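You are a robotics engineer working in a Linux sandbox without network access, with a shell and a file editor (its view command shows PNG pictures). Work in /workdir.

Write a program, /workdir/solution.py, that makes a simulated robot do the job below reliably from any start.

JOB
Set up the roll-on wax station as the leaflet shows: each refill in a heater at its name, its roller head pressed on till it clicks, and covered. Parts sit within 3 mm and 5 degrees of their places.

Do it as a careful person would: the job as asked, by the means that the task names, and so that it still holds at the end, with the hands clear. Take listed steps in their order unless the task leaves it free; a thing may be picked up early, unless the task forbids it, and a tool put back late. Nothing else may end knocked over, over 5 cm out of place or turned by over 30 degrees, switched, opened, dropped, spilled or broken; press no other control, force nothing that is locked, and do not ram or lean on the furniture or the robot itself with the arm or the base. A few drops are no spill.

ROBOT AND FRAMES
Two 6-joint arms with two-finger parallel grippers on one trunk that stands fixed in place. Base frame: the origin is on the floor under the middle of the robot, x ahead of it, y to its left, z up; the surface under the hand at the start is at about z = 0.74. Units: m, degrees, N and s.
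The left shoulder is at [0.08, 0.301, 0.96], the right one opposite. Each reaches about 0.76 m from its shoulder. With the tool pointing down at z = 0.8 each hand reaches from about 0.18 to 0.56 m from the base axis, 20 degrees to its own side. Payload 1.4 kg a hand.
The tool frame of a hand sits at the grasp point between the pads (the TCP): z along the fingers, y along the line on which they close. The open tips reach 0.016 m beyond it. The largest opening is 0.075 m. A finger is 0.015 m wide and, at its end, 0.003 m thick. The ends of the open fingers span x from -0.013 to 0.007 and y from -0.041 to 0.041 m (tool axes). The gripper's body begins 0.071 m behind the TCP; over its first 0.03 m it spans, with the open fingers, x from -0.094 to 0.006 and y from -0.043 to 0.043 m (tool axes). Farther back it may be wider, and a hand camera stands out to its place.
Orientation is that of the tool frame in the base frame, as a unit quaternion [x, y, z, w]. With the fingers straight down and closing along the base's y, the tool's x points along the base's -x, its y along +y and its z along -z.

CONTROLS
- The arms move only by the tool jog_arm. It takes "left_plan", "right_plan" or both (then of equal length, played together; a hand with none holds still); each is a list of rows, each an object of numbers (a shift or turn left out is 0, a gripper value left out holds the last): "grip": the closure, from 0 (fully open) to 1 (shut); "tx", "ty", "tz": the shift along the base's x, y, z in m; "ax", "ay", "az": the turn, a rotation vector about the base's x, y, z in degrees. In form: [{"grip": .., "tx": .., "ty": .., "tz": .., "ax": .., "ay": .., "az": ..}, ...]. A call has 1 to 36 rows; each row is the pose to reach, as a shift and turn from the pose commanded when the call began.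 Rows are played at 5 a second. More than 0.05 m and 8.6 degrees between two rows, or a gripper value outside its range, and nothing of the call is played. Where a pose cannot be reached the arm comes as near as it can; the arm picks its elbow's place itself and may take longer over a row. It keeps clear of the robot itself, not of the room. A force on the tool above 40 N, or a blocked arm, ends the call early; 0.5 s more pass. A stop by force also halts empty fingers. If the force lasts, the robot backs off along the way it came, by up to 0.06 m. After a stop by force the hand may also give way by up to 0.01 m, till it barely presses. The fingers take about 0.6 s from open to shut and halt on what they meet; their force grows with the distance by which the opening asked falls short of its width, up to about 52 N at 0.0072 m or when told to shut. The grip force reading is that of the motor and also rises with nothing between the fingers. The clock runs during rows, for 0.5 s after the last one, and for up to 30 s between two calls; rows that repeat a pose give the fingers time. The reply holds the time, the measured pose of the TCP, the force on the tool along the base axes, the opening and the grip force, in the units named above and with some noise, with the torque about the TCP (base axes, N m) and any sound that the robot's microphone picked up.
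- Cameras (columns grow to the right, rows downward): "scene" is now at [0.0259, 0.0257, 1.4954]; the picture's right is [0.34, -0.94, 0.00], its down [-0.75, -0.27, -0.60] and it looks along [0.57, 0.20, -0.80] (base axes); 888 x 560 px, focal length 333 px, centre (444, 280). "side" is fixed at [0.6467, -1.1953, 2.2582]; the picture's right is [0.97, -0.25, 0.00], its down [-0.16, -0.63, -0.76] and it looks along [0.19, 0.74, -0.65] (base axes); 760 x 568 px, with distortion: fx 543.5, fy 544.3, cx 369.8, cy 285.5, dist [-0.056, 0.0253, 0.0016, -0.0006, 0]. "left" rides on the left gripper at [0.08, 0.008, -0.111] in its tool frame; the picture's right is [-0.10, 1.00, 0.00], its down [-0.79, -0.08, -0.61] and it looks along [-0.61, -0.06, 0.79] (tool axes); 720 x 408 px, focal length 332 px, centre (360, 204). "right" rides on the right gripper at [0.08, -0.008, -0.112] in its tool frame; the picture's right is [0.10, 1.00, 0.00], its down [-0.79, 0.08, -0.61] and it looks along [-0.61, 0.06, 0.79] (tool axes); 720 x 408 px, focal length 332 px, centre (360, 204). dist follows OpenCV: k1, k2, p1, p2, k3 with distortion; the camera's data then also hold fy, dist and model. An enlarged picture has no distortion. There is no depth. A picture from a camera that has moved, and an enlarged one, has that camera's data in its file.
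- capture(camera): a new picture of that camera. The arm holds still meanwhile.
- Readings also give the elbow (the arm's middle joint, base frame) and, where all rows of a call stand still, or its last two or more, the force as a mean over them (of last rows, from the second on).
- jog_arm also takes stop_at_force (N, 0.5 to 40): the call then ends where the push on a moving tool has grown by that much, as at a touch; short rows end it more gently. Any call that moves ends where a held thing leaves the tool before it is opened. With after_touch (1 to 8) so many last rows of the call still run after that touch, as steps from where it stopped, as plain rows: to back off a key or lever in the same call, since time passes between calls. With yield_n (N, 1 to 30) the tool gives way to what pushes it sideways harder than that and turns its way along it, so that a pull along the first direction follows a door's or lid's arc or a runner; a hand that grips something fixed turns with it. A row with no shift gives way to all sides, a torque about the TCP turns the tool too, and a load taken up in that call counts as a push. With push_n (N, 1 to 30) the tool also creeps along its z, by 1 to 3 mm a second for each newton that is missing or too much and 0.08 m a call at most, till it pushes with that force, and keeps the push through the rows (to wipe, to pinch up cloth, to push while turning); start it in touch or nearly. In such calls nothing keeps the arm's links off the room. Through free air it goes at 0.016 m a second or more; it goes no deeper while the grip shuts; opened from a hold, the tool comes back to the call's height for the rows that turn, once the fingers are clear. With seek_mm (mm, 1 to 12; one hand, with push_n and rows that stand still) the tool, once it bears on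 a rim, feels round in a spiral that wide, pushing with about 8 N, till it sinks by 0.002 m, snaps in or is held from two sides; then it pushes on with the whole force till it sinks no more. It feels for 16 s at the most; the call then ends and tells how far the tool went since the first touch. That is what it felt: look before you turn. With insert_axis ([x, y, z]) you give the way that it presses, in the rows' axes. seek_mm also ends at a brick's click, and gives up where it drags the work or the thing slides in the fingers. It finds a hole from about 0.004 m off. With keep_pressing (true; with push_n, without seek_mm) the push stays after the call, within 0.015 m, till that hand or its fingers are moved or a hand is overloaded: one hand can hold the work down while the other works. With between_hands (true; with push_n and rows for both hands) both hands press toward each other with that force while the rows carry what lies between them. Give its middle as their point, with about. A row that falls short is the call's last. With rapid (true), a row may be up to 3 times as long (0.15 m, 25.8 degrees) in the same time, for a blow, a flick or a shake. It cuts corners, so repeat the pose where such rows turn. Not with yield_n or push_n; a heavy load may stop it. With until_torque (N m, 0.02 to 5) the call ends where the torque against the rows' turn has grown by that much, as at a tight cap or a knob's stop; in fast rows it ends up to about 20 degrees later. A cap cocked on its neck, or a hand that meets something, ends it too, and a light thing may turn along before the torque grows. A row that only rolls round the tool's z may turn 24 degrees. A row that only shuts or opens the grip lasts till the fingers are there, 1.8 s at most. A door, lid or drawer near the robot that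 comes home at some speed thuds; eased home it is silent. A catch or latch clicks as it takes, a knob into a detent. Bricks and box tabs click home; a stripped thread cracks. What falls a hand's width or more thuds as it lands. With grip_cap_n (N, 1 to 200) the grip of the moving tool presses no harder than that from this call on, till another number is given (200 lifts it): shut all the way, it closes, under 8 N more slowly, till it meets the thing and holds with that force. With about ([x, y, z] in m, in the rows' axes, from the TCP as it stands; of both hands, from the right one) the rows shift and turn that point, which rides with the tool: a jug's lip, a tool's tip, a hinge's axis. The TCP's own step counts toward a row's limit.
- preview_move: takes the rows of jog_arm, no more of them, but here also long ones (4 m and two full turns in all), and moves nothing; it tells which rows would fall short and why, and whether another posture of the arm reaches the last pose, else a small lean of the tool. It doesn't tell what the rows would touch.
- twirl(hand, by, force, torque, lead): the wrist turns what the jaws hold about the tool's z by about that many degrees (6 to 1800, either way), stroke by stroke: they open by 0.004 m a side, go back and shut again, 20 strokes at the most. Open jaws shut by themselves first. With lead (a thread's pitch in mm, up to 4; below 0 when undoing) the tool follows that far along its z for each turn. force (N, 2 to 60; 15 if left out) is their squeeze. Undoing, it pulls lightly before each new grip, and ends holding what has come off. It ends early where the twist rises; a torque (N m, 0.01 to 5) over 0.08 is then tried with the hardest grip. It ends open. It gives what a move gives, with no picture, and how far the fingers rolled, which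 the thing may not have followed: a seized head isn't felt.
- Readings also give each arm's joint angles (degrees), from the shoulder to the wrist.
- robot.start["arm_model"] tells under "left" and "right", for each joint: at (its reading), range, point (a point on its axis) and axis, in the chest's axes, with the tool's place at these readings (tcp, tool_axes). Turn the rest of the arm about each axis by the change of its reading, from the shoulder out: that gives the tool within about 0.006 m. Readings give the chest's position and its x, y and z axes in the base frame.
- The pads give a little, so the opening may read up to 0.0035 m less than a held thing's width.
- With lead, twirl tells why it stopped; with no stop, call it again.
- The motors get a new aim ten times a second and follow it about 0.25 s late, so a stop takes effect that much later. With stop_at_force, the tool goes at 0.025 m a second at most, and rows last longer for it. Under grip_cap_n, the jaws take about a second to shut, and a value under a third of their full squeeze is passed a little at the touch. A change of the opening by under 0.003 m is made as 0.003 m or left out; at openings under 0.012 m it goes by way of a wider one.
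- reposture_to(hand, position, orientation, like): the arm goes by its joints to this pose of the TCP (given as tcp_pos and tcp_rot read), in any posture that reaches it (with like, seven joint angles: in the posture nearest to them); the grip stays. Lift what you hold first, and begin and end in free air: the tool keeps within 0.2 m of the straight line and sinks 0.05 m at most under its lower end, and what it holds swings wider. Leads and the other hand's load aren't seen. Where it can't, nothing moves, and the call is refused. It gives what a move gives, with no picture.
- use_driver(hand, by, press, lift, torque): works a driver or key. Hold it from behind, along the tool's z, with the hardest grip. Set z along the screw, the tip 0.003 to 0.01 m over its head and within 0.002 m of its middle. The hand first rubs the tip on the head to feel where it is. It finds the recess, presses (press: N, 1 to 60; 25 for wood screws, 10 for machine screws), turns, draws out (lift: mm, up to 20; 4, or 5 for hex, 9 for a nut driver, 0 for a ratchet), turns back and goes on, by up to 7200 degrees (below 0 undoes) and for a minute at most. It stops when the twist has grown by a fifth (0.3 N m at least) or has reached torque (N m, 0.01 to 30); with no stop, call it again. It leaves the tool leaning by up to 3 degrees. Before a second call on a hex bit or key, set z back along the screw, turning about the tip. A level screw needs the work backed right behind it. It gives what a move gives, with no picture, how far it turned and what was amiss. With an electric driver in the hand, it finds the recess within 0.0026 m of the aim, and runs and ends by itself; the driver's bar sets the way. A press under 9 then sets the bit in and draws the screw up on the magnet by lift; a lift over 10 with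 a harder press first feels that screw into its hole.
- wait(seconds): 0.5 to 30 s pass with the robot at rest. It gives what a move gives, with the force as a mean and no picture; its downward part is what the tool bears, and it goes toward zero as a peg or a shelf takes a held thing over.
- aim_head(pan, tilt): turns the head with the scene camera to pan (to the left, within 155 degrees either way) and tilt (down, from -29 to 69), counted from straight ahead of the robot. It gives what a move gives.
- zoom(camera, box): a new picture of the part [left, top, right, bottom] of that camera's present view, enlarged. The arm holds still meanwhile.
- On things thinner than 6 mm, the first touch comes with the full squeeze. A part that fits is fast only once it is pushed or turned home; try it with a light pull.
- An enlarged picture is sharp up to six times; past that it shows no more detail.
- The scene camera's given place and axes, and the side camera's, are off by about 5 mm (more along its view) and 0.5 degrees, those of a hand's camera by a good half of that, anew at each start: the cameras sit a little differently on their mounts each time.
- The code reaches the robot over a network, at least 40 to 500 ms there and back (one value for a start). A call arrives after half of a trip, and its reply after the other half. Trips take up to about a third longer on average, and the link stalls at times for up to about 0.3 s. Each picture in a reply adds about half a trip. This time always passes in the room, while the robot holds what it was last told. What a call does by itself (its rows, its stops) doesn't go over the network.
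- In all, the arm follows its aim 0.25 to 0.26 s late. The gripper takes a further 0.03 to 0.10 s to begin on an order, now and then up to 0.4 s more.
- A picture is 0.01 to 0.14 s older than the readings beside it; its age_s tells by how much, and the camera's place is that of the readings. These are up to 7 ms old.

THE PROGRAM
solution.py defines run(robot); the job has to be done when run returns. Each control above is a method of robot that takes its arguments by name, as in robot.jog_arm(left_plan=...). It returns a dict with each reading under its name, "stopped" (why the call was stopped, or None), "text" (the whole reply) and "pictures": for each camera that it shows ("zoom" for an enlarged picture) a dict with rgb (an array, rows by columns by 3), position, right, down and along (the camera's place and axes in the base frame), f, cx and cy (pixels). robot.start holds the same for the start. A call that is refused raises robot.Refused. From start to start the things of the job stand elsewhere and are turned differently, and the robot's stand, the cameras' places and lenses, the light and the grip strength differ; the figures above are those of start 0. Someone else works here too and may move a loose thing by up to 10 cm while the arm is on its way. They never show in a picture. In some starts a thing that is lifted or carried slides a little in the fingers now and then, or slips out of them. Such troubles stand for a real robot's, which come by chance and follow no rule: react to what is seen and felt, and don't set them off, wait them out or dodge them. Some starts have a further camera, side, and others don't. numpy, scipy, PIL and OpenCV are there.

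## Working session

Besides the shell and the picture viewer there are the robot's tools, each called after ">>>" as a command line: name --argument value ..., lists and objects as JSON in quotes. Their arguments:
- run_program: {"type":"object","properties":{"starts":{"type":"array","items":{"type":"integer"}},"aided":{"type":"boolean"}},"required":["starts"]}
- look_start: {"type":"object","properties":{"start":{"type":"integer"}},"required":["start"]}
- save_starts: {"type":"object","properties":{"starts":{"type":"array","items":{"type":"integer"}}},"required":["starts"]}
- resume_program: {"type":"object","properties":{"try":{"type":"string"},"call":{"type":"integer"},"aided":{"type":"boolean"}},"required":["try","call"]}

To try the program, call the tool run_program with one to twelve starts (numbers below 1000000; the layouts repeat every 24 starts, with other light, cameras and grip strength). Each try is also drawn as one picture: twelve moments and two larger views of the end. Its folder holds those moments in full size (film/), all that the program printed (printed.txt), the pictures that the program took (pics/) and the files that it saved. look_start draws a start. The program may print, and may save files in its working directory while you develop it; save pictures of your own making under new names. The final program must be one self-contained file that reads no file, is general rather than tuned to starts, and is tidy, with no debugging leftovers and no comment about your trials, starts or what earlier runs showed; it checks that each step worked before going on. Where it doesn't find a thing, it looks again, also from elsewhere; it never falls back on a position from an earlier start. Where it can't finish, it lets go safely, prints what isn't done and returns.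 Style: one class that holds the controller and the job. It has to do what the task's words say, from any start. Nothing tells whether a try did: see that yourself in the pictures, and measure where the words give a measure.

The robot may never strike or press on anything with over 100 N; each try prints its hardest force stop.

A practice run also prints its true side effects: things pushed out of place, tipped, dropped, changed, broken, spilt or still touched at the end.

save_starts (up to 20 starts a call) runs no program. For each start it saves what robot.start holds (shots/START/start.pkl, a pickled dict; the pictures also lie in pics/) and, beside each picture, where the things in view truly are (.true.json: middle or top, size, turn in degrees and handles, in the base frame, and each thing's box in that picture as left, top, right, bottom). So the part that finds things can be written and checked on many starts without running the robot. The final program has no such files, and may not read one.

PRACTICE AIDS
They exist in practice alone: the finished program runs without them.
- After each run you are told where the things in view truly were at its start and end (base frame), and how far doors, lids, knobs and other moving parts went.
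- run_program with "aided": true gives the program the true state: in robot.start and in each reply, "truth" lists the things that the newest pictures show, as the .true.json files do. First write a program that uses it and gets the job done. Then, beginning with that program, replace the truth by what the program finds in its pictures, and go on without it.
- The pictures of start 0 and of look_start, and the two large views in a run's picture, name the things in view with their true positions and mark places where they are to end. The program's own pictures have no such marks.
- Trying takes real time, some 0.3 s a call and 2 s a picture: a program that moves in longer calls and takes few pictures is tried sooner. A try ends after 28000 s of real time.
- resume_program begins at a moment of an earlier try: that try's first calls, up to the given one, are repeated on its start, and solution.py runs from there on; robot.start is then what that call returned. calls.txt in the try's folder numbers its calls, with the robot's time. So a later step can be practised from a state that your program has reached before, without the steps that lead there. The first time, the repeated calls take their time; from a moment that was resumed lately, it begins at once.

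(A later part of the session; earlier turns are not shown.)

>>> resume_program --try "034_start82" --call 565 --aided true

```text
start 82: the program ran to its end; ended at 1301 s after 138 calls; force stops 0; side effects: wax cover2 is still touched; picture: runs/035_start82/film.png
truly, at the start (base frame, m): wax heater dock middle [0.486, -0.137, 0.759], turned 17.0 degrees; heater sleeve middle [0.63, 0.266, 0.798], turned 156.0 degrees; honey wax refill middle [0.553, -0.337, 0.807], turned 141.0 degrees; roller cover middle [0.488, 0.305, 0.757], turned 132.0 degrees; heater sleeve middle [0.623, 0.201, 0.798], turned 162.0 degrees; rose wax refill middle [0.606, -0.408, 0.807], turned -87.0 degrees; roller cover middle [0.504, 0.187, 0.76], turned -2.0 degrees; heater sleeve middle [0.49, 0.117, 0.798], turned -136.0 degrees; aloe wax refill middle [0.565, -0.435, 0.807], turned 88.0 degrees; roller cover middle [0.409, 0.106, 0.757], turned 44.0 degrees; wide roller head middle [0.426, -0.481, 0.756], turned -138.0 degrees; medium roller head middle [0.496, -0.329, 0.763], turned -87.0 degrees; narrow roller head middle [0.395, -0.405, 0.751], turned 105.0 degrees; right wax station board middle [0.551, -0.411, 0.748], turned -87.0 degrees
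truly, at the end (base frame, m): wax heater dock middle [0.485, -0.136, 0.759], turned 17.0 degrees; heater sleeve middle [0.483, -0.129, 0.804], turned -163.0 degrees; honey wax refill middle [0.402, -0.153, 0.825], turned -163.0 degrees; roller cover middle [0.488, 0.305, 0.757], turned 132.0 degrees; heater sleeve middle [0.402, -0.154, 0.804], turned -164.0 degrees; rose wax refill middle [0.484, -0.129, 0.825], turned -163.0 degrees; roller cover middle [0.504, 0.187, 0.76], turned -2.0 degrees; heater sleeve middle [0.565, -0.105, 0.804], turned -163.0 degrees; aloe wax refill middle [0.564, -0.105, 0.825], turned 17.0 degrees; roller cover middle [0.563, -0.106, 0.923], turned 17.0 degrees; wide roller head middle [0.402, -0.153, 0.893], turned -164.0 degrees; medium roller head middle [0.484, -0.13, 0.894], turned -163.0 degrees; narrow roller head middle [0.564, -0.105, 0.893], turned -163.0 degrees; wax station leaflet middle [0.81, -0.067, 0.873], turned -86.0 degrees; left wax station board middle [0.538, 0.154, 0.744], turned -91.0 degrees; right wax station board middle [0.551, -0.411, 0.748], turned -87.0 degrees
truly, parts that move: nail bar stool seat turns from 0 (shut) to 360 (open) degrees: 0 at the start, 0 to 0 on the way, 0 at the end
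[585 1146s]    row 3 cmd [ 4.  5. 14.] head [0. 0. 0.] rel [ 4.  6. 13.] t11/0 y-2
[587 1147s]    row 5 cmd [ 4.  5. 12.] head [0. 0. 0.] rel [ 5.  6. 11.] t11/0 y-2
[589 1149s]    row 13 cmd [ 4. -6. 11.] head [ -1. -11.   1.] rel [ 4.  4. 10.] t11/6 y-1
[591 1151s]    row 20 cmd [ 4. -8.  7.] head [ -1. -12.   1.] rel [ 5.  3. 11.] t6/6 y1
[593 1153s]    row 27 cmd [4. 0. 7.] head [-2. -3.  0.] rel [ 5.  3. 13.] t6/2 y0
[595 1156s]    row 35 cmd [-7.  0.  5.] head [-11.  -2.   2.] rel [ 4.  3. 13.] t6/5 y0
[597 1158s]    row 42 cmd [-8.  0.  0.] head [-12.  -1.   2.] rel [ 4.  3. 13.] t2/5 y0
[599 1160s]    row 49 cmd [0. 0. 0.] head [-6. -1.  1.] rel [ 3.  2. 12.] t2/3 y0
[613 1173s]    row 3 cmd [ 4.  5. 14.] head [ 0. -0.  0.] rel [ 6.  5. 12.] t11/0 y1
[615 1174s]    row 5 cmd [ 4.  5. 12.] head [ 0. -0.  0.] rel [ 6.  5. 10.] t11/0 y1
[617 1176s]    row 13 cmd [ 4. -6. 11.] head [  0. -11.   1.] rel [6. 2. 9.] t12/6 y0
[619 1178s]    row 20 cmd [ 4. -8.  7.] head [  0. -10.   1.] rel [ 5. -0.  6.] t5/5 y-1
[621 1180s]    row 27 cmd [ 4. -0.  7.] head [ 1.  1. -0.] rel [ 4. -1.  5.] t5/0 y0
[623 1183s]    row 35 cmd [-7. -0.  5.] head [-1.  2. -0.] rel [ 0. -1.  1.] t3/0 y0
[625 1185s]    row 42 cmd [-8. -0.  0.] head [-2.  1. -0.] rel [0. 0. 0.] t1/1 y0
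[627 1187s]    row 49 cmd [ 0. -0.  0.] head [-0.  1. -0.] rel [0. 0. 0.] t0/0 y-1
[638 1198s]    row 3 cmd [ 4.  5. 14.] head [-0.  0.  0.] rel [ 4.  7. 11.] t11/0 y1
[640 1199s]    row 5 cmd [ 4.  5. 12.] head [-0.  0.  0.] rel [ 5.  6. 11.] t11/0 y1
[642 1202s]    row 13 cmd [ 4. -6. 11.] head [  0. -10.   1.] rel [4. 1. 7.] t12/5 y0
[644 1204s]    row 20 cmd [ 4. -8.  7.] head [  0. -10.   1.] rel [ 3. -0.  4.] t6/5 y0
[646 1206s]    row 27 cmd [4. 0. 7.] head [1. 1. 0.] rel [ 2. -0.  3.] t5/0 y0
[648 1208s]    row 35 cmd [-7.  0.  5.] head [-3.  1. -0.] rel [ 0. -1.  3.] t5/1 y0
[650 1210s]    row 42 cmd [-8.  0.  0.] head [-3.  1. -0.] rel [-1. -0. -0.] t1/1 y0
[652 1212s]    row 49 cmd [-0.  0.  0.] head [-1.  1. -0.] rel [-1. -0. -0.] t0/0 y0
[657 1218s] base ['c0 2,0,10', 'c2+', 'c3+'] dock [0.485, -0.136, 0.759]
[703 1301s] base ['c0+', 'c2+', 'c3 1,2,12', 'c1+'] dock [0.485, -0.136, 0.759]
[703 1301s] end [3, 3, 3] cpu 23.6
```

```bash
cd /workdir; cat > dev/variants.py <<'E'
def two(aside=(3,3),lean=(5,10),sweep=8,side=1,down=1.5,depth=3,xs=8,xf=1):
    return [dict(aside=aside,lean=lean),(3,dict(depth=depth-2)),(2,dict(depth=depth,down=down)),(8,dict(depth=depth+1,aside=(aside[0],-sweep),side=(0,side))),(7,dict(depth=7,lean=(lean[0],0))),(7,dict(aside=(aside[0],0),side=0,down=2.2)),
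      (8,dict(depth=9,aside=(-xs,0),side=(xf,0))),(7,dict(depth=12,lean=0)),(7,dict(aside=0,side=0))]
def one(aside=(1.5,2.5),lean=(6,10),sweep=8,side=1.2,down=1.5,depth=3,deep=9):
    return [dict(aside=aside,lean=lean),(3,dict(depth=depth-2)),(2,dict(depth=depth,down=down)),(8,dict(depth=deep-3,aside=-sweep*np.ones(2),side=side)),(7,dict(depth=deep,lean=0)),(7,dict(aside=0,side=0,down=2.2))]
VARIANTS=[('s12f2',two(sweep=12,side=2),1,True),('s12f2',two(sweep=12,side=2),12,False),('s11f1.5d.7',two(sweep=11,side=1.5,down=.7,depth=2.5,lean=(5,13)),12,False),('base',two(),8,False)]
E
```

```text
(no output)
```

>>> resume_program --try "034_start82" --call 565 --aided true

```text
start 82: the program ran to its end; ended at 1835 s after 431 calls; force stops 0; side effects: wax cover2 is still touched; picture: runs/036_start82/film.png
truly, at the start (base frame, m): wax heater dock middle [0.486, -0.137, 0.759], turned 17.0 degrees; heater sleeve middle [0.63, 0.266, 0.798], turned 156.0 degrees; honey wax refill middle [0.553, -0.337, 0.807], turned 141.0 degrees; roller cover middle [0.488, 0.305, 0.757], turned 132.0 degrees; heater sleeve middle [0.623, 0.201, 0.798], turned 162.0 degrees; rose wax refill middle [0.606, -0.408, 0.807], turned -87.0 degrees; roller cover middle [0.504, 0.187, 0.76], turned -2.0 degrees; heater sleeve middle [0.49, 0.117, 0.798], turned -136.0 degrees; aloe wax refill middle [0.565, -0.435, 0.807], turned 88.0 degrees; roller cover middle [0.409, 0.106, 0.757], turned 44.0 degrees; wide roller head middle [0.426, -0.481, 0.756], turned -138.0 degrees; medium roller head middle [0.496, -0.329, 0.763], turned -87.0 degrees; narrow roller head middle [0.395, -0.405, 0.751], turned 105.0 degrees; right wax station board middle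 [0.551, -0.411, 0.748], turned -87.0 degrees
truly, at the end (base frame, m): wax heater dock middle [0.485, -0.136, 0.759], turned 17.0 degrees; heater sleeve middle [0.483, -0.129, 0.804], turned -163.0 degrees; honey wax refill middle [0.402, -0.153, 0.825], turned -163.0 degrees; roller cover middle [0.488, 0.305, 0.757], turned 132.0 degrees; heater sleeve middle [0.402, -0.154, 0.804], turned -164.0 degrees; rose wax refill middle [0.484, -0.129, 0.825], turned -163.0 degrees; roller cover middle [0.504, 0.187, 0.76], turned -2.0 degrees; heater sleeve middle [0.565, -0.105, 0.804], turned -163.0 degrees; aloe wax refill middle [0.566, -0.104, 0.825], turned 17.0 degrees; roller cover middle [0.565, -0.105, 0.926], turned 16.0 degrees; wide roller head middle [0.402, -0.153, 0.893], turned -164.0 degrees; medium roller head middle [0.484, -0.13, 0.894], turned -163.0 degrees; narrow roller head middle [0.566, -0.104, 0.893], turned -164.0 degrees; wax station leaflet middle [0.81, -0.067, 0.873], turned -86.0 degrees; left wax station board middle [0.538, 0.154, 0.744], turned -91.0 degrees; right wax station board middle [0.551, -0.411, 0.748], turned -87.0 degrees
[591 1152s]    row 3 cmd [ 4.  5. 14.] head [0. 0. 0.] rel [ 5.  5. 15.] t11/0 y-1
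[593 1153s]    row 5 cmd [ 4.  5. 12.] head [0. 0. 0.] rel [ 6.  5. 10.] t11/0 y-1
[595 1155s]    row 13 cmd [  4. -10.  11.] head [ -2. -12.   1.] rel [7. 1. 8.] t12/6 y0
[597 1157s]    row 20 cmd [  4. -12.   7.] head [ -2. -12.   1.] rel [ 5. -1.  6.] t5/6 y1
[599 1159s]    row 27 cmd [4. 0. 7.] head [-1.  1. -0.] rel [ 4. -1.  4.] t5/0 y0
[601 1162s]    row 35 cmd [-7.  0.  5.] head [-2.  2. -0.] rel [ 1. -1.  2.] t4/0 y0
[603 1164s]    row 42 cmd [-8.  0.  0.] head [-3.  1.  0.] rel [-1. -1.  0.] t1/1 y0
[605 1166s]    row 49 cmd [0. 0. 0.] head [-1.  1. -0.] rel [-0. -1.  0.] t0/0 y0
[610 1171s] s12f2 ['c0+'] dock [0.485, -0.136, 0.759]
[756 1425s] s12f2 ['c0+', 'c2+', 'c3+', 'c1+', 'c0+', 'c3+', 'c2+', 'c1+', 'c3+', 'c0+', 'c2+', 'c1+'] dock [0.485, -0.136, 0.759]
[902 1674s] s11f1.5d.7 ['c3+', 'c0+', 'c2+', 'c1+', 'c1+', 'c3+', 'c0+', 'c2+', 'c1+', 'c3+', 'c0+', 'c2+'] dock [0.485, -0.136, 0.759]
[996 1835s] base ['c1+', 'c3+', 'c0 3,3,12', 'c2+', 'c1+', 'c3+', 'c0 4,3,12', 'c2+'] dock [0.485, -0.136, 0.759]
[996 1835s] end [3, 3, 3] cpu 76.9
```

```bash
cd /workdir && ls && wc -l src/* && cat src/c_shapes.py
```

```text
dev
pics
runs
shots
solution.py
src
start0
    89 src/a_geometry.py
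   101 src/b_arm.py
   272 src/c_shapes.py
   248 src/d_picture.py
    22 src/e_0class.py
   103 src/e_filter.py
   363 src/e_seeing.py
   236 src/f_motion.py
   150 src/g_plan.py
    90 src/h_job.py
   113 src/i_insert.py
   197 src/j_run.py
  1984 total
# The things, drawn as convex solids and flat marks. Each stands on the middle of its foot.

def ring(length, width, radius, z, x=0, y=0, facets=3):
    """A rounded rectangle at the height z."""
    angle = (np.arange(4)[:, None] + np.linspace(0, 1, facets + 1 if radius else 1)) * np.pi / 2
    signs = np.array([[[1], [-1], [-1], [1]], [[1], [1], [-1], [-1]]])
    return np.stack([x + signs[0] * (length / 2 - radius) + radius * np.cos(angle),
                     y + signs[1] * (width / 2 - radius) + radius * np.sin(angle), z + 0 * angle], -1).reshape(-1, 3)


def disc(radius, z, x=0, y=0, facets=16):
    angle = np.arange(facets) * 2 * np.pi / facets
    return np.stack([x + radius * np.cos(angle), y + radius * np.sin(angle), z + 0 * angle], -1)


def facing(outline):
    return unit(np.cross(outline - outline.mean(0), np.roll(outline, -1, 0) - outline).sum(0))


def solid_edges(rings):
    """Start, end and the two faces' normals of each edge of the solid that the rings span."""
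    here = np.array(rings, float)
    ahead = np.roll(here, -1, 1)
    walls = unit(np.cross(ahead[1:] - here[:-1], here[1:] - ahead[:-1]))
    foot, top = (np.broadcast_to(normal, here[:1].shape) for normal in (-facing(here[0]), facing(here[-1])))
    faces = np.concatenate([foot, walls, top])
    return np.concatenate([np.stack([here, ahead, faces[:-1], faces[1:]], 2).reshape(-1, 4, 3),
                           np.stack([here[:-1], here[1:], walls, np.roll(walls, 1, 1)], 2).reshape(-1, 4, 3)])


def mark_edges(outline):
    normal = np.broadcast_to(facing(outline), outline.shape)
    return np.stack([outline, np.roll(outline, -1, 0), normal, normal], 1)


def hull(corners):
    return np.unique(ConvexHull(corners).equations.round(6), axis=0)


def box(low, high):
    low, high = np.array(low, float), np.array(high, float)
    return pose(place=(low + high) / 2), (high - low) / 2


def model(solids, marks=(), step=2.0, rests=((0, 0),), rolls=(), boxes=None, clarity=0.85, roughness=0.2):
    """Edge points, hulls and bounds of a thing.

    Rests are the (axis, angle) of the ways it can lie, rolls the turns about x after which it looks nearly the same,
    clarity is the share of its edges that a camera makes out, and roughness how far these may be off the drawing.
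    """
    edges = np.concatenate([solid_edges(solid) for solid in solids] + [mark_edges(mark) for mark in marks])
    run = edges[:, 1] - edges[:, 0]
    counts = np.maximum(np.round(norm(run, axis=1) / step), norm(run, axis=1) > 0.5).astype(int)
    edge = np.repeat(np.arange(len(edges)), counts)
    along = np.concatenate([(np.arange(count) + 0.5) / count for count in counts if count])
    normals = edges[edge, 2:]
    bend = (normals[:, 0] * normals[:, 1]).sum(1)
    pieces = [np.reshape(solid, (-1, 3)) * MM for solid in solids]
    corners = np.vstack(pieces)
    frame, half = box(corners.min(0), corners.max(0))
    grid = np.reshape(np.meshgrid(*[np.linspace(-size, size, int(size / 0.012) + 2) for size in half]), (3, -1)).T
    lying = [turn(2, radians(yaw)) @ turn(axis, radians(angle)) for axis, angle in rests
             for yaw in np.arange(0, 360 if angle % 180 else 180, 7.5)]
    return Record(points=(edges[edge, 0] + along[:, None] * run[edge]) * MM, tangents=unit(run)[edge], normals=normals,
                  sharp=(bend < 0.6) | (edge >= len(edges) - sum(map(len, marks))), step=step * MM,
                  hulls=[hull(piece) for piece in pieces], corners=corners, middle=frame[:3, 3], half=half,
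                  boxes=boxes or [box(piece.min(0), piece.max(0)) for piece in pieces], skin=frame[:3, 3] + grid,
                  lying=np.array(lying), clarity=clarity, roughness=roughness,
                  lookalikes=[frame @ turn(0, radians(roll)) @ inv(frame) for roll in rolls])


def leaning(shape, place):
    """The angle by which a thing at this place leans out of the nearest way to lie."""
    rests, up = shape.lying[:, 2, :3], place[2, :3]
    return np.arccos(min((abs(rests[:, :2]) @ abs(up[:2]) + rests[:, 2] * up[2]).max(), 1))


def resting(shape, spots, ways):
    """The poses of a thing that is put on each of these spots, turned in each of these ways."""
    ways = shift(0, 0, -apply(ways, shape.corners - shape.middle)[..., 2].min(1)) @ ways @ pose(place=-shape.middle)
    return np.reshape([pose(place=spot) @ ways for spot in spots], (-1, 4, 4))


def on_both_faces(outline):
    """Stands an outline that was drawn flat on the two wide faces, at its z from the middle."""
    return [outline[:, [0, 2, 1]] * [-side, side, 1] for side in (1, -1)]


def head_model(top, roller, clarity=0.85):
    return model([[ring(48.6, 24.6, 2.3, z) for z in (0, 8.2)], [ring(49.2, 25.1, 2.3, z) for z in (8.2, 11.4)],
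                  [ring(length, 16.3, 0, z) for length, z in ((40.6, 11.4), (40.6, 16.9), (top, 23.6))],
                  [disc(5.5, x, 0, 24.4)[:, [2, 0, 1]] for x in (-roller / 2, roller / 2)]],
                 [ring(37, 16, 0, 0)[::-1]], 1.2, ((0, 0), (0, 108), (0, 126), (0, 143), (1, 90)), clarity=clarity)


@lru_cache(64)
def finger_model(opening):
    """The two fingers in the tool's frame, and the hulls behind which they and their rails hide things."""
    half = opening / MM / 2
    shape = model([[ring(5.9 - edge, thickness, 0, z, (5.9 + edge) / 2, side * (half + thickness / 2))
                    for z, edge, thickness in ((-11.6, -26.4, 7.5), (14.3, -3.5, 2.8))] for side in (1, -1)], step=1.0)
    real = shape.points[:, 2] > -11.5 * MM
    shape.points, shape.tangents, shape.normals = shape.points[real], shape.tangents[real], shape.normals[real]
    shape.sharp = np.zeros(real.sum(), bool)
    outline = ((15, -4, 3.5), (-50, -92, 28), (-70, -92, 28))
    shape.hulls = []
    shape.screens = [hull(np.array([(x, side * (half + y), z) for z, edge, thickness in outline for x in (edge, 7)
                                    for y in (0, thickness)]) * MM) for side in (1, -1)]
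    shape.screens.append(hull(np.vstack([ring(102, 150, 0, z, -42) for z in (-59, -100)]) * MM))
    return shape


BAYS = (-85, 0, 85)
ANY_SIDE = ((0, 0), (0, 90), (1, 90), (0, 180))
LEANING = np.array([turn(2, radians(yaw)) @ turn(0, radians(lean)) @ turn(2, radians(roll))
                    for yaw in range(0, 360, 8) for lean in range(20, 170, 20) for roll in range(0, 180, 30)])
SHEET = shift(0, 0, 0.002) @ turn(0, radians(63))
SHAPES = {
    "dock": model([[ring(260, 96, 12, z, facets=6) for z in (0, 38)]],
                  [ring(60.5, 36.5, 0, 38, x, 6) for x in BAYS] + [disc(5.5, 38, x - 25, -30, 8) for x in BAYS],
                  3.0),
    "board": model([[ring(270, 230, 0, z) for z in (0, 8)]], step=5.0,
                   boxes=[box((-0.135, -0.115, -0.05), (0.135, 0.115, 0.008))]),
    "leaflet": model([[apply(SHEET, ring(420, 297, 0, z, 0, 148.5)) for z in (-2, 0)]], step=6.0, roughness=3,
                     boxes=[(SHEET @ shift(0, 0.1485, -0.06), np.array([0.21, 0.1485, 0.06]))]),
    "sleeve": model([[ring(59, 35, 5.8, z, facets=4) for z in (0, 100)]],
                    [ring(50.2, 26.2, 0, 100)] + on_both_faces(ring(13.4, 44, 2.3, 17.5, 0, 59.6, 2))
                    + on_both_faces(ring(44, 5.7, 0, 17.5, 0, 90)), rests=ANY_SIDE, rolls=[180]),
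    "refill": model([[ring(49 - 2 * cut, 25 - 2 * cut, 2.5 - cut / 2, z)
                      for cut, z in ((0, 0), (0, 109.4), (0.7, 111.1), (2.4, 111.8))],
                     [ring(36, 15, 1.3, z) for z in (111.8, 118.6)]], rests=ANY_SIDE[:3]),
    "wide head": head_model(39.7, 36, 0.77),
    "medium head": head_model(28, 24),
    "narrow head": head_model(16.6, 12),
    "cover": model([[ring(49, 25, 2.6, z) for z in (0, 23.7)]], [ring(41.5, 17.3, 0, 0)[::-1]], 1.5,
                   rests=ANY_SIDE[::2], rolls=[90, 180, 270]),
}

# Name: shape, how many there are, and the colour as redness and yellowness (None: white).
KINDS = {
    "dock": ("dock", 1, None),
    "leaflet": ("leaflet", 1, None),
    "board": ("board", 2, (-0.065, -0.07)),
    "honey refill": ("refill", 1, (0.25, 0.6)),
    "rose refill": ("refill", 1, (0.34, 0.0)),
    "aloe refill": ("refill", 1, (-0.3, 0.08)),
    "sleeve": ("sleeve", 3, None),
    "medium head": ("medium head", 1, (0.3, -0.33)),
    "narrow head": ("narrow head", 1, (-0.72, -0.32)),
    "cover": ("cover", 3, (0.08, -0.03)),
    "wide head": ("wide head", 1, None),
}

# The large things, with the x, y and turns within which they are looked for.
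FITTINGS = {
    "dock": Record(x=(0.3, 0.72), y=(-0.4, 0.4), yaw=(0, 360)),
    "leaflet": Record(x=(0.58, 0.85), y=(-0.45, 0.45), yaw=(-125, -55)),
    "board": Record(x=(0.3, 0.72), y=(-0.6, 0.6), yaw=(0, 180)),
}

# What makes a match believable: how well the picture backs the model's edges, the share of these that is in view,
# how much better it backs them than lines beside them, and how many edge points that amounts to.
PROOF = {
    "dock": Record(support=0.88, shown=0.75, contrast=-1, merit=0),
    "leaflet": Record(support=0.8, shown=0.45, contrast=-1, merit=0),
    "board": Record(support=0.72, shown=0.5, contrast=-1, merit=0),
    "sleeve": Record(support=0.78, shown=0.7, contrast=0.33, merit=48),
    "refill": Record(support=0.78, shown=0.7, contrast=0.33, merit=30),
    "wide head": Record(support=0.78, shown=0.7, contrast=0.33, merit=68),
    "head": Record(support=0.76, shown=0.7, contrast=0.3, merit=40),
    "cover": Record(support=0.78, shown=0.7, contrast=0.33, merit=20),
}

# For each shape of part, the heights in mm where the pads may go, and their force in N.
GRIPS = {"sleeve": ((84, 50, 16), 25), "refill": ((102, 60), 25), "head": ((9.5,), 30), "cover": ((17,), 20)}

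# How the next part is fitted to each thing, in mm, degrees and N.
#   seat, depth: its foot's height on the thing, and how far it slides in
#   mouth, sense: the opening, and whether the part goes into it (1) or has it (-1)
#   lean, aside, sweep, side: how it leans, how far from the middle it lands, how far and how hard it is then drawn
#   stages: the axes along which it is drawn, and how deep it is led meanwhile
#   push, drop: how hard it is then pressed, or else from how far above its seat it is let go
#   entered, placed: how far above its seat it may be once it has found the opening, and once it has been let go
FITS = {
    "dock": Record(seat=14, depth=24, mouth=(60.5, 36.5), sense=1, lean=(5, 8), aside=3, sweep=1.5, side=1.0,
                   stages=[((1, 1), 7)], push=0, drop=2, entered=20.5, placed=4),
    "sleeve": Record(seat=12, depth=88, mouth=(50.2, 26.2), sense=1, lean=(5, 9), aside=3, sweep=6, side=1.0,
                     stages=[((1, 1), 7)], push=0, drop=10, entered=84.5, placed=4),
    "refill": Record(seat=111.8, depth=7, mouth=(37, 16), sense=-1, lean=(5, 11), aside=3, sweep=10, side=1.3,
                     stages=[((1, 1), 7)], push=8, drop=0, entered=5.5, placed=6),
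    "wide head": Record(seat=11.4, depth=12, mouth=(41.5, 17.3), sense=-1, lean=(6, 10), aside=(1.5, 2.5), sweep=8,
                        side=1.2, stages=[((1, 1), 9)], push=5, drop=0, entered=2.5, placed=2.2),
    "head": Record(seat=11.4, depth=12, mouth=(41.5, 17.3), sense=-1, lean=(5, 10), aside=3, sweep=8, side=1.0,
                   stages=[((0, 1), 7), ((1, 0), 12)], push=5, drop=0, entered=2.5, placed=2.2),
}
CORNERS = ((1, 1), (-1, -1), (1, -1), (-1, 1))
STACKS = (("sleeve", "honey refill", "wide head", "cover"), ("sleeve", "rose refill", "medium head", "cover"),
          ("sleeve", "aloe refill", "narrow head", "cover"))
TABLE_TOP = box((0.2, -1, 0), (1.2, 1, TABLE))
ROOM = [box((-0.3, -0.6, 0.6), (0.19, 0.6, 0.895)), box((0.25, -1, 1.38), (1.2, 1, 1.5))]
UNSEEN_PARTS = box((0.24, -0.7, TABLE), (0.8, 0.7, 0.88))
UNSEEN_LEAFLET = shift(0.66, 0, TABLE) @ turn(1, radians(-63)) @ shift(0.15, 0, -0.06), np.array([0.15, 0.6, 0.06])


def look_up(table, kind):
    return table.get(kind) or table[kind.split()[-1]]


@lru_cache(16)
def grasps(kind):
    """Tool poses in the part's frame, their widths, and for each the grasp that is its twin by a half turn."""
    zones, tilts = np.array(look_up(GRIPS, kind)[0]) * MM, radians(np.arange(-180, 180, 5))
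    quarter, zone, tilt = np.reshape(np.meshgrid(np.arange(4), zones, tilts, indexing="ij"), (3, -1))
    tools = shift(0, 0, zone) @ turn(2, quarter * np.pi / 2) @ turn(1, -tilt) @ DOWN @ inv(PADS)
    widths = 2 * SHAPES[KINDS[kind][0]].half[1 - quarter.astype(int) % 2]
    return Record(tools=tools, widths=widths, twins=np.roll(np.arange(len(tools)), len(tools) // 2))


@lru_cache(16)
def pinches(kind):
    """Grasps that sit askew on the part by up to 30 degrees, with their widths and skews."""
    shape, holds, hand = SHAPES[KINDS[kind][0]], grasps(kind), hand_balls(OPENING)
    yaw, lean, back = np.reshape(np.meshgrid(*[radians(np.arange(-24, 25, 8))] * 2, [0, 0.007]), (3, -1, 1))
    tools = holds.tools[::3] @ PADS @ turn(2, yaw) @ turn(0, lean) @ inv(PADS) @ shift(0, 0, -back)
    skews, widths = np.broadcast_arrays(np.hypot(yaw, lean), holds.widths[::3])
    tips = (tools @ shift(MM, np.array([0.47 * widths, -0.47 * widths]), 0.012))[..., :3, 3]
    usable = (np.sort(abs(tips - shape.middle) - shape.half) < [0, -0.003, 0]).all((0, -1)) & (skews < radians(30))
    usable[usable] = gaps_to(shape.boxes, apply(tools[usable], hand[:, :3]), hand[:, 3]).min(1) > 0.0035
    return Record(tools=tools[usable], widths=(widths + 0.035 * skews).round(2)[usable], skews=skews[usable])


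def grasp_distances(kind, tool):
    """How unlike each of the grasps is to this tool pose in the part's frame; 1 is a clearly different one."""
    return norm(offset(grasps(kind).tools, tool) / np.repeat([0.02, radians(15)], 3), axis=1)


@lru_cache(64)
def entry(below, corner):
    """Poses over its seat on the thing below, and the forces, that lead a part in by one corner.

    Leaning, it is set into the opening, drawn to that corner, righted and drawn back to the middle.
    """
    how, corner = look_up(FITS, below), np.array(corner)
    rows = [dict(depth=-10, aside=np.full(2, how.aside), lean=np.array(how.lean), side=np.zeros(2), down=0)]

    def ramp(count, **goal):
        last = rows[-1]
        rows.extend({key: value + (goal.get(key, value) - value) * share for key, value in last.items()}
                    for share in np.arange(1, count + 1) / count)

    ramp(3, depth=1)
    ramp(2, depth=3, down=1.5)
    for axes, depth in how.stages:
        axes, now = np.array(axes), rows[-1]
        ramp(8, depth=depth - 3, aside=np.where(axes, -how.sweep, now["aside"]), side=axes * how.side)
        ramp(7, depth=depth, lean=now["lean"] * (1 - axes))
        ramp(7, aside=now["aside"] * (1 - axes), side=0, down=2.2)
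    depth, aside, lean, side, down = (np.array([row[key] for row in rows]) for key in rows[0])
    pivot, lean = shift(*(corner * how.mouth / 2 * MM), 0), radians(lean * corner)
    places = shift(*(-how.sense * aside * corner * MM).T, (how.depth - depth) * MM)
    return Record(poses=places @ pivot @ turn(0, -lean[:, 1]) @ turn(1, lean[:, 0]) @ inv(pivot),
                  forces=np.c_[how.sense * side * corner, -down])


@lru_cache(1)
def pressings():
    """Tool poses in a head's frame with the fingertips astride its roller."""
    half, across, along = np.reshape(np.meshgrid([0, np.pi], radians(np.arange(-30, 31, 5)),
                                                 radians(np.arange(-45, 46, 5))), (3, -1))
    return (shift(0, 0, 0.029) @ turn(2, half) @ turn(0, across) @ turn(1, -along) @ DOWN
            @ shift(-0.004 * np.sign(along), 0, 0) @ pose(place=-FINGERTIP))
```

```bash
cd /workdir && cat src/i_insert.py src/j_run.py
```

```text
    def bear(self, arm, tools, forces, point):
        """Leads the tool through these poses; the soft joints turn their head start into the forces at its point."""
        joints = self.solve(arm, tools)[0]
        links = frames(joints)
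        give = 1 / STIFFNESS + arm.error[6:12]
        path = joints + give * torques(links, links[-1][..., :3, :] @ np.r_[point, 1], forces)
        return self.follow(arm, path[1:], path[0])

    def insert(self, step, seat):
        """Leads the held part to its seat, trying corner after corner, and lets it go there."""
        arm, part, how = step.arm, step.part, seat.how

        def tools(poses):
            return self.where(seat.parent) @ seat.local @ poses @ step.flip @ inv(part.local)

        def upright(height):
            return tools(shift(0, 0, np.array(height) * MM))

        self.go_above(arm, upright(how.depth + np.array([35, 25, 18])))
        self.watch(arm, seat.parent)
        self.oversee(arm, part)
        self.foot("hover", part, seat, step)  #D
        ways, tried = [entry(seat.parent.kind, corner) for corner in CORNERS], np.zeros(len(CORNERS))
        for _ in range(3):
            boxes = self.obstacles([seat.parent])
            costs = tried + [self.strain(arm, tools(way.poses), arm.opening, boxes, True).max() for way in ways]
            if np.isinf(costs.min()):
                raise Setback(f"there is no room to lead the {part.kind} in")
            way = ways[costs.argmin()]
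            tried[costs.argmin()] += 1.5
            self.glide(arm, [tools(shift(0, 0, 2 * MM) @ way.poses[0])])
            self.watch(arm, seat.parent)
            self.oversee(arm, part)
            self.settle(arm, tools(way.poses[0]), (1.2, 1.2, 5), part.local[:3, 3])
            self.foot(f"ready {costs} {way.poses[0][:2, 2] * 57}", part, seat, step)  #D
            self.bear(arm, tools(way.poses), way.forces @ self.where(seat.parent)[:3, :3].T, part.local[:3, 3])
            if how.push:
                forces = np.interp(np.arange(12), [0, 5, 8, 11], [2, how.push, how.push, 2])
                self.bear(arm, upright([0] * 12), np.outer(-forces, UP), part.local[:3, 3])
            self.foot("blind", part, seat, step)  #D
            if seat.parent.parent:
                self.covariance += self.tipping(seat.parent)
            self.watch(arm)
            self.oversee(arm, part)
            self.foot("straight", part, seat, step)  #D
            if self.astray(part, seat)[2] < how.entered:
                break
            self.lift(arm, (how.depth + 16 - self.astray(part, seat)[2]) * MM)
            self.straighten()
            self.oversee(arm, part)
        else:
            raise Setback(f"the {part.kind} does not go in")
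        if not how.push:
            self.glide(arm, [upright(how.drop - 2)], step=0.008)
            self.foot("down", part, seat, step)  #D
        self.let_go(arm)

    def astray(self, part, seat):
        """How far the part's middle is from where it belongs, in mm along the seat's axes."""
        place = inv(self.where(seat.parent) @ seat.local) @ self.where(part)
        return (apply(place, part.shape.middle[None])[0] - part.shape.middle) / MM

    def upright_pose(self, head):
        """The pose of a head that may be cocked, set upright about the top of its roller."""
        top = shift(0, 0, 0.029)
        return pose((self.where(head.parent) @ head.home)[:3, :3], (self.where(head) @ top)[:3, 3]) @ inv(top)

    def best_pressings(self, head):
        """For both arms, the cost of each way to press on the head, its force and the direction of that."""
        place = self.upright_pose(head)
        tools = place @ pressings()
        directions = unit(np.clip(pressings()[:, :3, 2] * (0.2, 0.2, 0), -0.1, 0.1) - UP) @ place[:3, :3].T
        forces = np.array([strength(self.solve(arm, tools)[0], FINGERTIP, directions) for arm in self.arms])
        costs = [self.strain(arm, tools, ASTRIDE, self.obstacles([head]))
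                 + self.strain(arm, shift(0, 0, 0.015) @ tools, ASTRIDE, []) for arm in self.arms]
        costs += 0.5 * np.maximum(FIRM_PUSH - forces, 0) + 2 * np.arccos(-tools[:, 2, 2].clip(-1, 1)) ** 2
        return costs + 3 * tools[:, 2, 1] ** 2, np.minimum(forces, FIRM_PUSH), directions

    def press(self, head, seat):
        """Presses a head that sits on the neck with the fingertips, ever harder till it clicks or they slide."""
        costs, forces, directions = self.best_pressings(head)
        costs += seat.pressed
        hand, way = np.unravel_index(costs.argmin(), costs.shape)
        if np.isinf(costs.min()):
            raise Setback(f"no hand gets at the {head.kind}")
        arm, pressing = self.arms[hand], pressings()[way]
        self.note("pressing", arm.name, costs.min(), forces[hand, way], np.degrees(np.arccos(-pressing[2, 2])), np.degrees(np.arcsin(pressing[2, 1])))  #D
        seat.pressed = seat.pressed + np.outer([each is arm for each in self.arms],
                                               np.exp(-(offset(pressings(), pressing) ** 2).sum(1) / 0.03))

        def tool(height):
            return shift(0, 0, height * MM) @ self.upright_pose(head) @ pressing

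        def push(first, last):
            each = np.linspace(first, last, 4)[[0, 1, 2, 3, 3, 3]]
            self.bear(arm, np.array([tool(-1)] * 6), np.outer(each, directions[way]), FINGERTIP)
            self.note("   push %.0f" % last, (inv(tool(0)) @ self.where(arm))[:3, 3] / MM, np.degrees(arm.command - arm.joints), arm.opening / MM, self.truth_of(head))  #D

        self.go_above(arm, [tool(far) for far in (35, 25, 15)], opening=ASTRIDE, grip_cap_n=200)
        self.watch(arm, head)
        self.glide(arm, [tool(8)])
        self.watch(arm, head)
        self.settle(arm, tool(6), (1.2, 1.2, 4), FINGERTIP)
        self.note("   ready", (inv(tool(0)) @ self.where(arm))[:3, 3] / MM)  #D
        self.glide(arm, [tool(-1)], step=0.003)
        force = 0
        while force < forces[hand, way] and (force < 12 or not self.clicked):
            last, force = force, min(force + 4, forces[hand, way])
            push(last, force)
            if norm((inv(tool(0)) @ self.where(arm))[:3, 3] * (1, 1, 0.6)) > 0.0095:
                break
        push(force, 0)
        self.lift(arm, 0.04)
    # The job

    def seat_in(self, bay):
        """The next place to fill in a bay, or None if it is full."""
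        stack = self.stacks[bay]
        if len(stack) == len(STACKS[bay]):
            return None
        kind = STACKS[bay][len(stack)]
        parent, spot = (stack[-1], (0, 0)) if stack else (self.find("dock")[0], (BAYS[bay] * MM, 6 * MM))
        how = look_up(FITS, parent.kind)
        seat = self.seats.setdefault((bay, kind), Record(bay=bay, kind=kind, how=how, local=shift(*spot, how.seat * MM),
                                                         penalty=0, pressed=0, detours=0, setbacks=0, delay=0))
        seat.parent = parent
        return seat

    def open_seat(self):
        """The next place to fill: layer by layer and the far bay first, unless the near bay's part would bar it.

        A place whose part cannot be had for now lets the others go first.
        """
        bays = sorted(range(3), key=lambda each: -self.find("dock")[0].local[0, 0] * BAYS[each])
        far, _, near = seats = [self.seat_in(bay) for bay in bays]
        seat = min(filter(None, seats), key=lambda each: len(self.stacks[each.bay]) + each.delay, default=None)
        if far and not far.delay and seat is near:
            home = self.where(seat.parent) @ seat.local
            boxes = [(home @ frame, half) for frame, half in SHAPES[KINDS[seat.kind][0]].boxes]
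            if self.last_grasps(far, boxes).min() > self.last_grasps(far).min() + 3:
                return far
        return seat

    def inspect(self, thing, arm=None, wanted=lambda: True):
        """Looks closely at a thing, from up to three sides till it is as wanted. Tells whether it was seen."""
        middle, earlier, seen = apply(self.where(thing), thing.shape.middle[None])[0], [], False
        arm = arm or self.arms[int(middle[1] < 0)]
        self.park(self.other(arm))
        for slant in (45, 30, 45):
            if any(self.aim(arm, middle, reach + norm(thing.shape.half), earlier, slant) for reach in (0.24, 0.32)):
                self.track(self.photograph(arm))
                seen |= thing in self.track(self.photograph(arm, thing)).seen
                if seen and wanted():
                    break
        thing.lost = not seen
        return seen

    def sits(self, part, seat, arm, height):
        """Looks whether a part that no hand touches is over its seat, and less than that height above it."""
        def as_wanted():
            astray = self.astray(part, seat)
            self.note("   sits?", astray, np.degrees(part.local[:2, 2]), self.truth_of(part))  #D
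            return norm(astray[:2]) < 5 and -4 < astray[2] < height and norm(part.local[:2, 2]) < radians(8)

        self.loosen(part, self.wobble(part, part, (1, 1, 3), 2))
        return (part in self.oversee(arm, part).seen and as_wanted()
                or self.inspect(part, arm, as_wanted) and as_wanted())

    def confirm(self, part, seat, arm, flip=np.eye(4)):
        """Makes sure that a part that has left the hand is home, and presses a head; else it counts as loose again."""
        part.home = seat.local @ flip
        self.straighten()
        self.put(part, seat.parent, part.home @ shift(0, 0, 0.003 * ("head" in part.kind)))
        done = self.sits(part, seat, arm, seat.how.placed)
        if done and "head" in part.kind:
            for _ in range(3):
                try:
                    self.press(part, seat)
                except Setback:
                    self.note("PRESS TROUBLE", sys.exc_info()[1], loud=True)  #D
                    self.recover()
                done = self.clicked or self.sits(part, seat, arm, 0.7)
                if done or part.lost:
                    break
        if not done:
            self.detach(part)
            raise Setback(f"the {part.kind} does not sit in its place")
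        part.lost = False
        self.stacks[seat.bay].append(part)

    def refresh(self):
        """Finds again what was not where it had been."""
        dock = self.find("dock")[0]
        self.straighten()
        if any(thing.lost for thing in sum(self.stacks, [dock])) and not self.inspect(dock):
            self.follow_dock(dock)
        for stack in self.stacks:
            while stack and stack[-1].lost and not self.inspect(stack[-1]):
                self.detach(stack.pop())
            for part in stack:
                part.lost = False
        for thing in list(self.things):
            if thing.lost and thing.parent is None and thing in self.things:
                self.forget(thing)
                self.search([thing.kind] * (thing.kind not in FITTINGS), thing.local[:3, 3])

    def advance(self, seat):
        """Takes one part one step toward the seat."""
        self.clicked = False
        if not self.at_hand(seat.kind):
            if seat.setbacks % 2 == 0:
                self.things.append(self.new_thing(seat.kind))
                return self.confirm(self.things[-1], seat, self.arms[0])
            self.search([seat.kind])
            if not self.at_hand(seat.kind):
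                seat.delay += 1
                raise Setback(f"no {seat.kind} is to be found")
        step = self.plan(self.at_hand(seat.kind), seat)
        alike = np.outer([arm is step.arm for arm in self.arms], np.exp(-grasp_distances(seat.kind, step.grasp) ** 2))
        try:
            if not step.arm.load:
                self.pick(step)
        except Setback:
            step.part.penalty = step.part.penalty + alike
            raise
        if not step.final:
            seat.detours += 1
            return self.set_down(step)
        seat.penalty = seat.penalty + alike + alike[:, grasps(seat.kind).twins]
        step.arm.misses += 1
        try:
            self.insert(step, seat)
        except Setback as trouble:
            self.note("TROUBLE", trouble, loud=True)  #D
            if self.clicked and step.arm.load:
                self.let_go(step.arm)
            if step.arm.load or norm(self.astray(step.part, seat)[:2]) > 15:
                raise trouble
            self.recover()
        self.confirm(step.part, seat, step.arm, step.flip)

    def at_hand(self, kind):
        """The part that a hand holds, or else the loose parts of this kind."""
        return [arm.load for arm in self.arms if arm.load] or [part for part in self.find(kind) if not part.parent]

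    def recover(self):
        """Brings the hands clear after a setback."""
        self.searching = False
        for arm in self.arms:
            with suppress(Setback):
                if arm.load:
                    self.lift_clear(arm)
                elif abs(arm.joints - arm.rest).max() > radians(6):
                    self.let_go(arm)

    def put_away(self, arm):
        """Sets down what the hand holds, wherever there is room."""
        part = arm.load
        if part:
            places = self.stagings(part)[0]
            costs = self.table_grasps(part, places)
            step = len(places) and self.cheapest(part, self.first_grasps(part), costs, places, False)
            if not step or np.isinf(step.cost):
                raise Setback(f"there is no room to set the {part.kind} down")
            self.set_down(step)

    def assemble(self):
        """Fills seat after seat, and looks the stacks over at the end."""
        checked = False
        for _ in range(MOST_STEPS):
            seat = None
            try:
                self.refresh()
                seat = self.open_seat()
                if not any(arm.load and not (seat and arm.load.kind == seat.kind) for arm in self.arms):
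                    if seat:
                        checked = False
                        self.advance(seat)
                    elif checked:
                        return
                    else:
                        checked = all([self.inspect(stack[-1]) for stack in self.stacks])
                else:
                    self.put_away(self.arms[self.arms[0].load is None])
            except Setback as trouble:
                self.note("SETBACK", trouble, loud=True)  #D
                self.recover()
                if seat:
                    seat.setbacks += 1
                    if seat.setbacks > MOST_SETBACKS:
                        raise
        raise Setback("too many steps went wrong")

    def run(self):
        try:
            self.survey()
            self.assemble()
        except Setback as trouble:
            print(f"Stopped, since {trouble}.")
        for arm in self.arms:
            for action in (self.put_away, self.park):
                with suppress(Setback):
                    action(arm)
        for stack, kinds in zip(self.stacks, STACKS):
            if len(stack) < len(kinds):
                print(f"Not done at the {kinds[1].split()[0]} bay: {', '.join(kinds[len(stack):])}.")


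def run(robot):
    WaxStation(robot).run()
```

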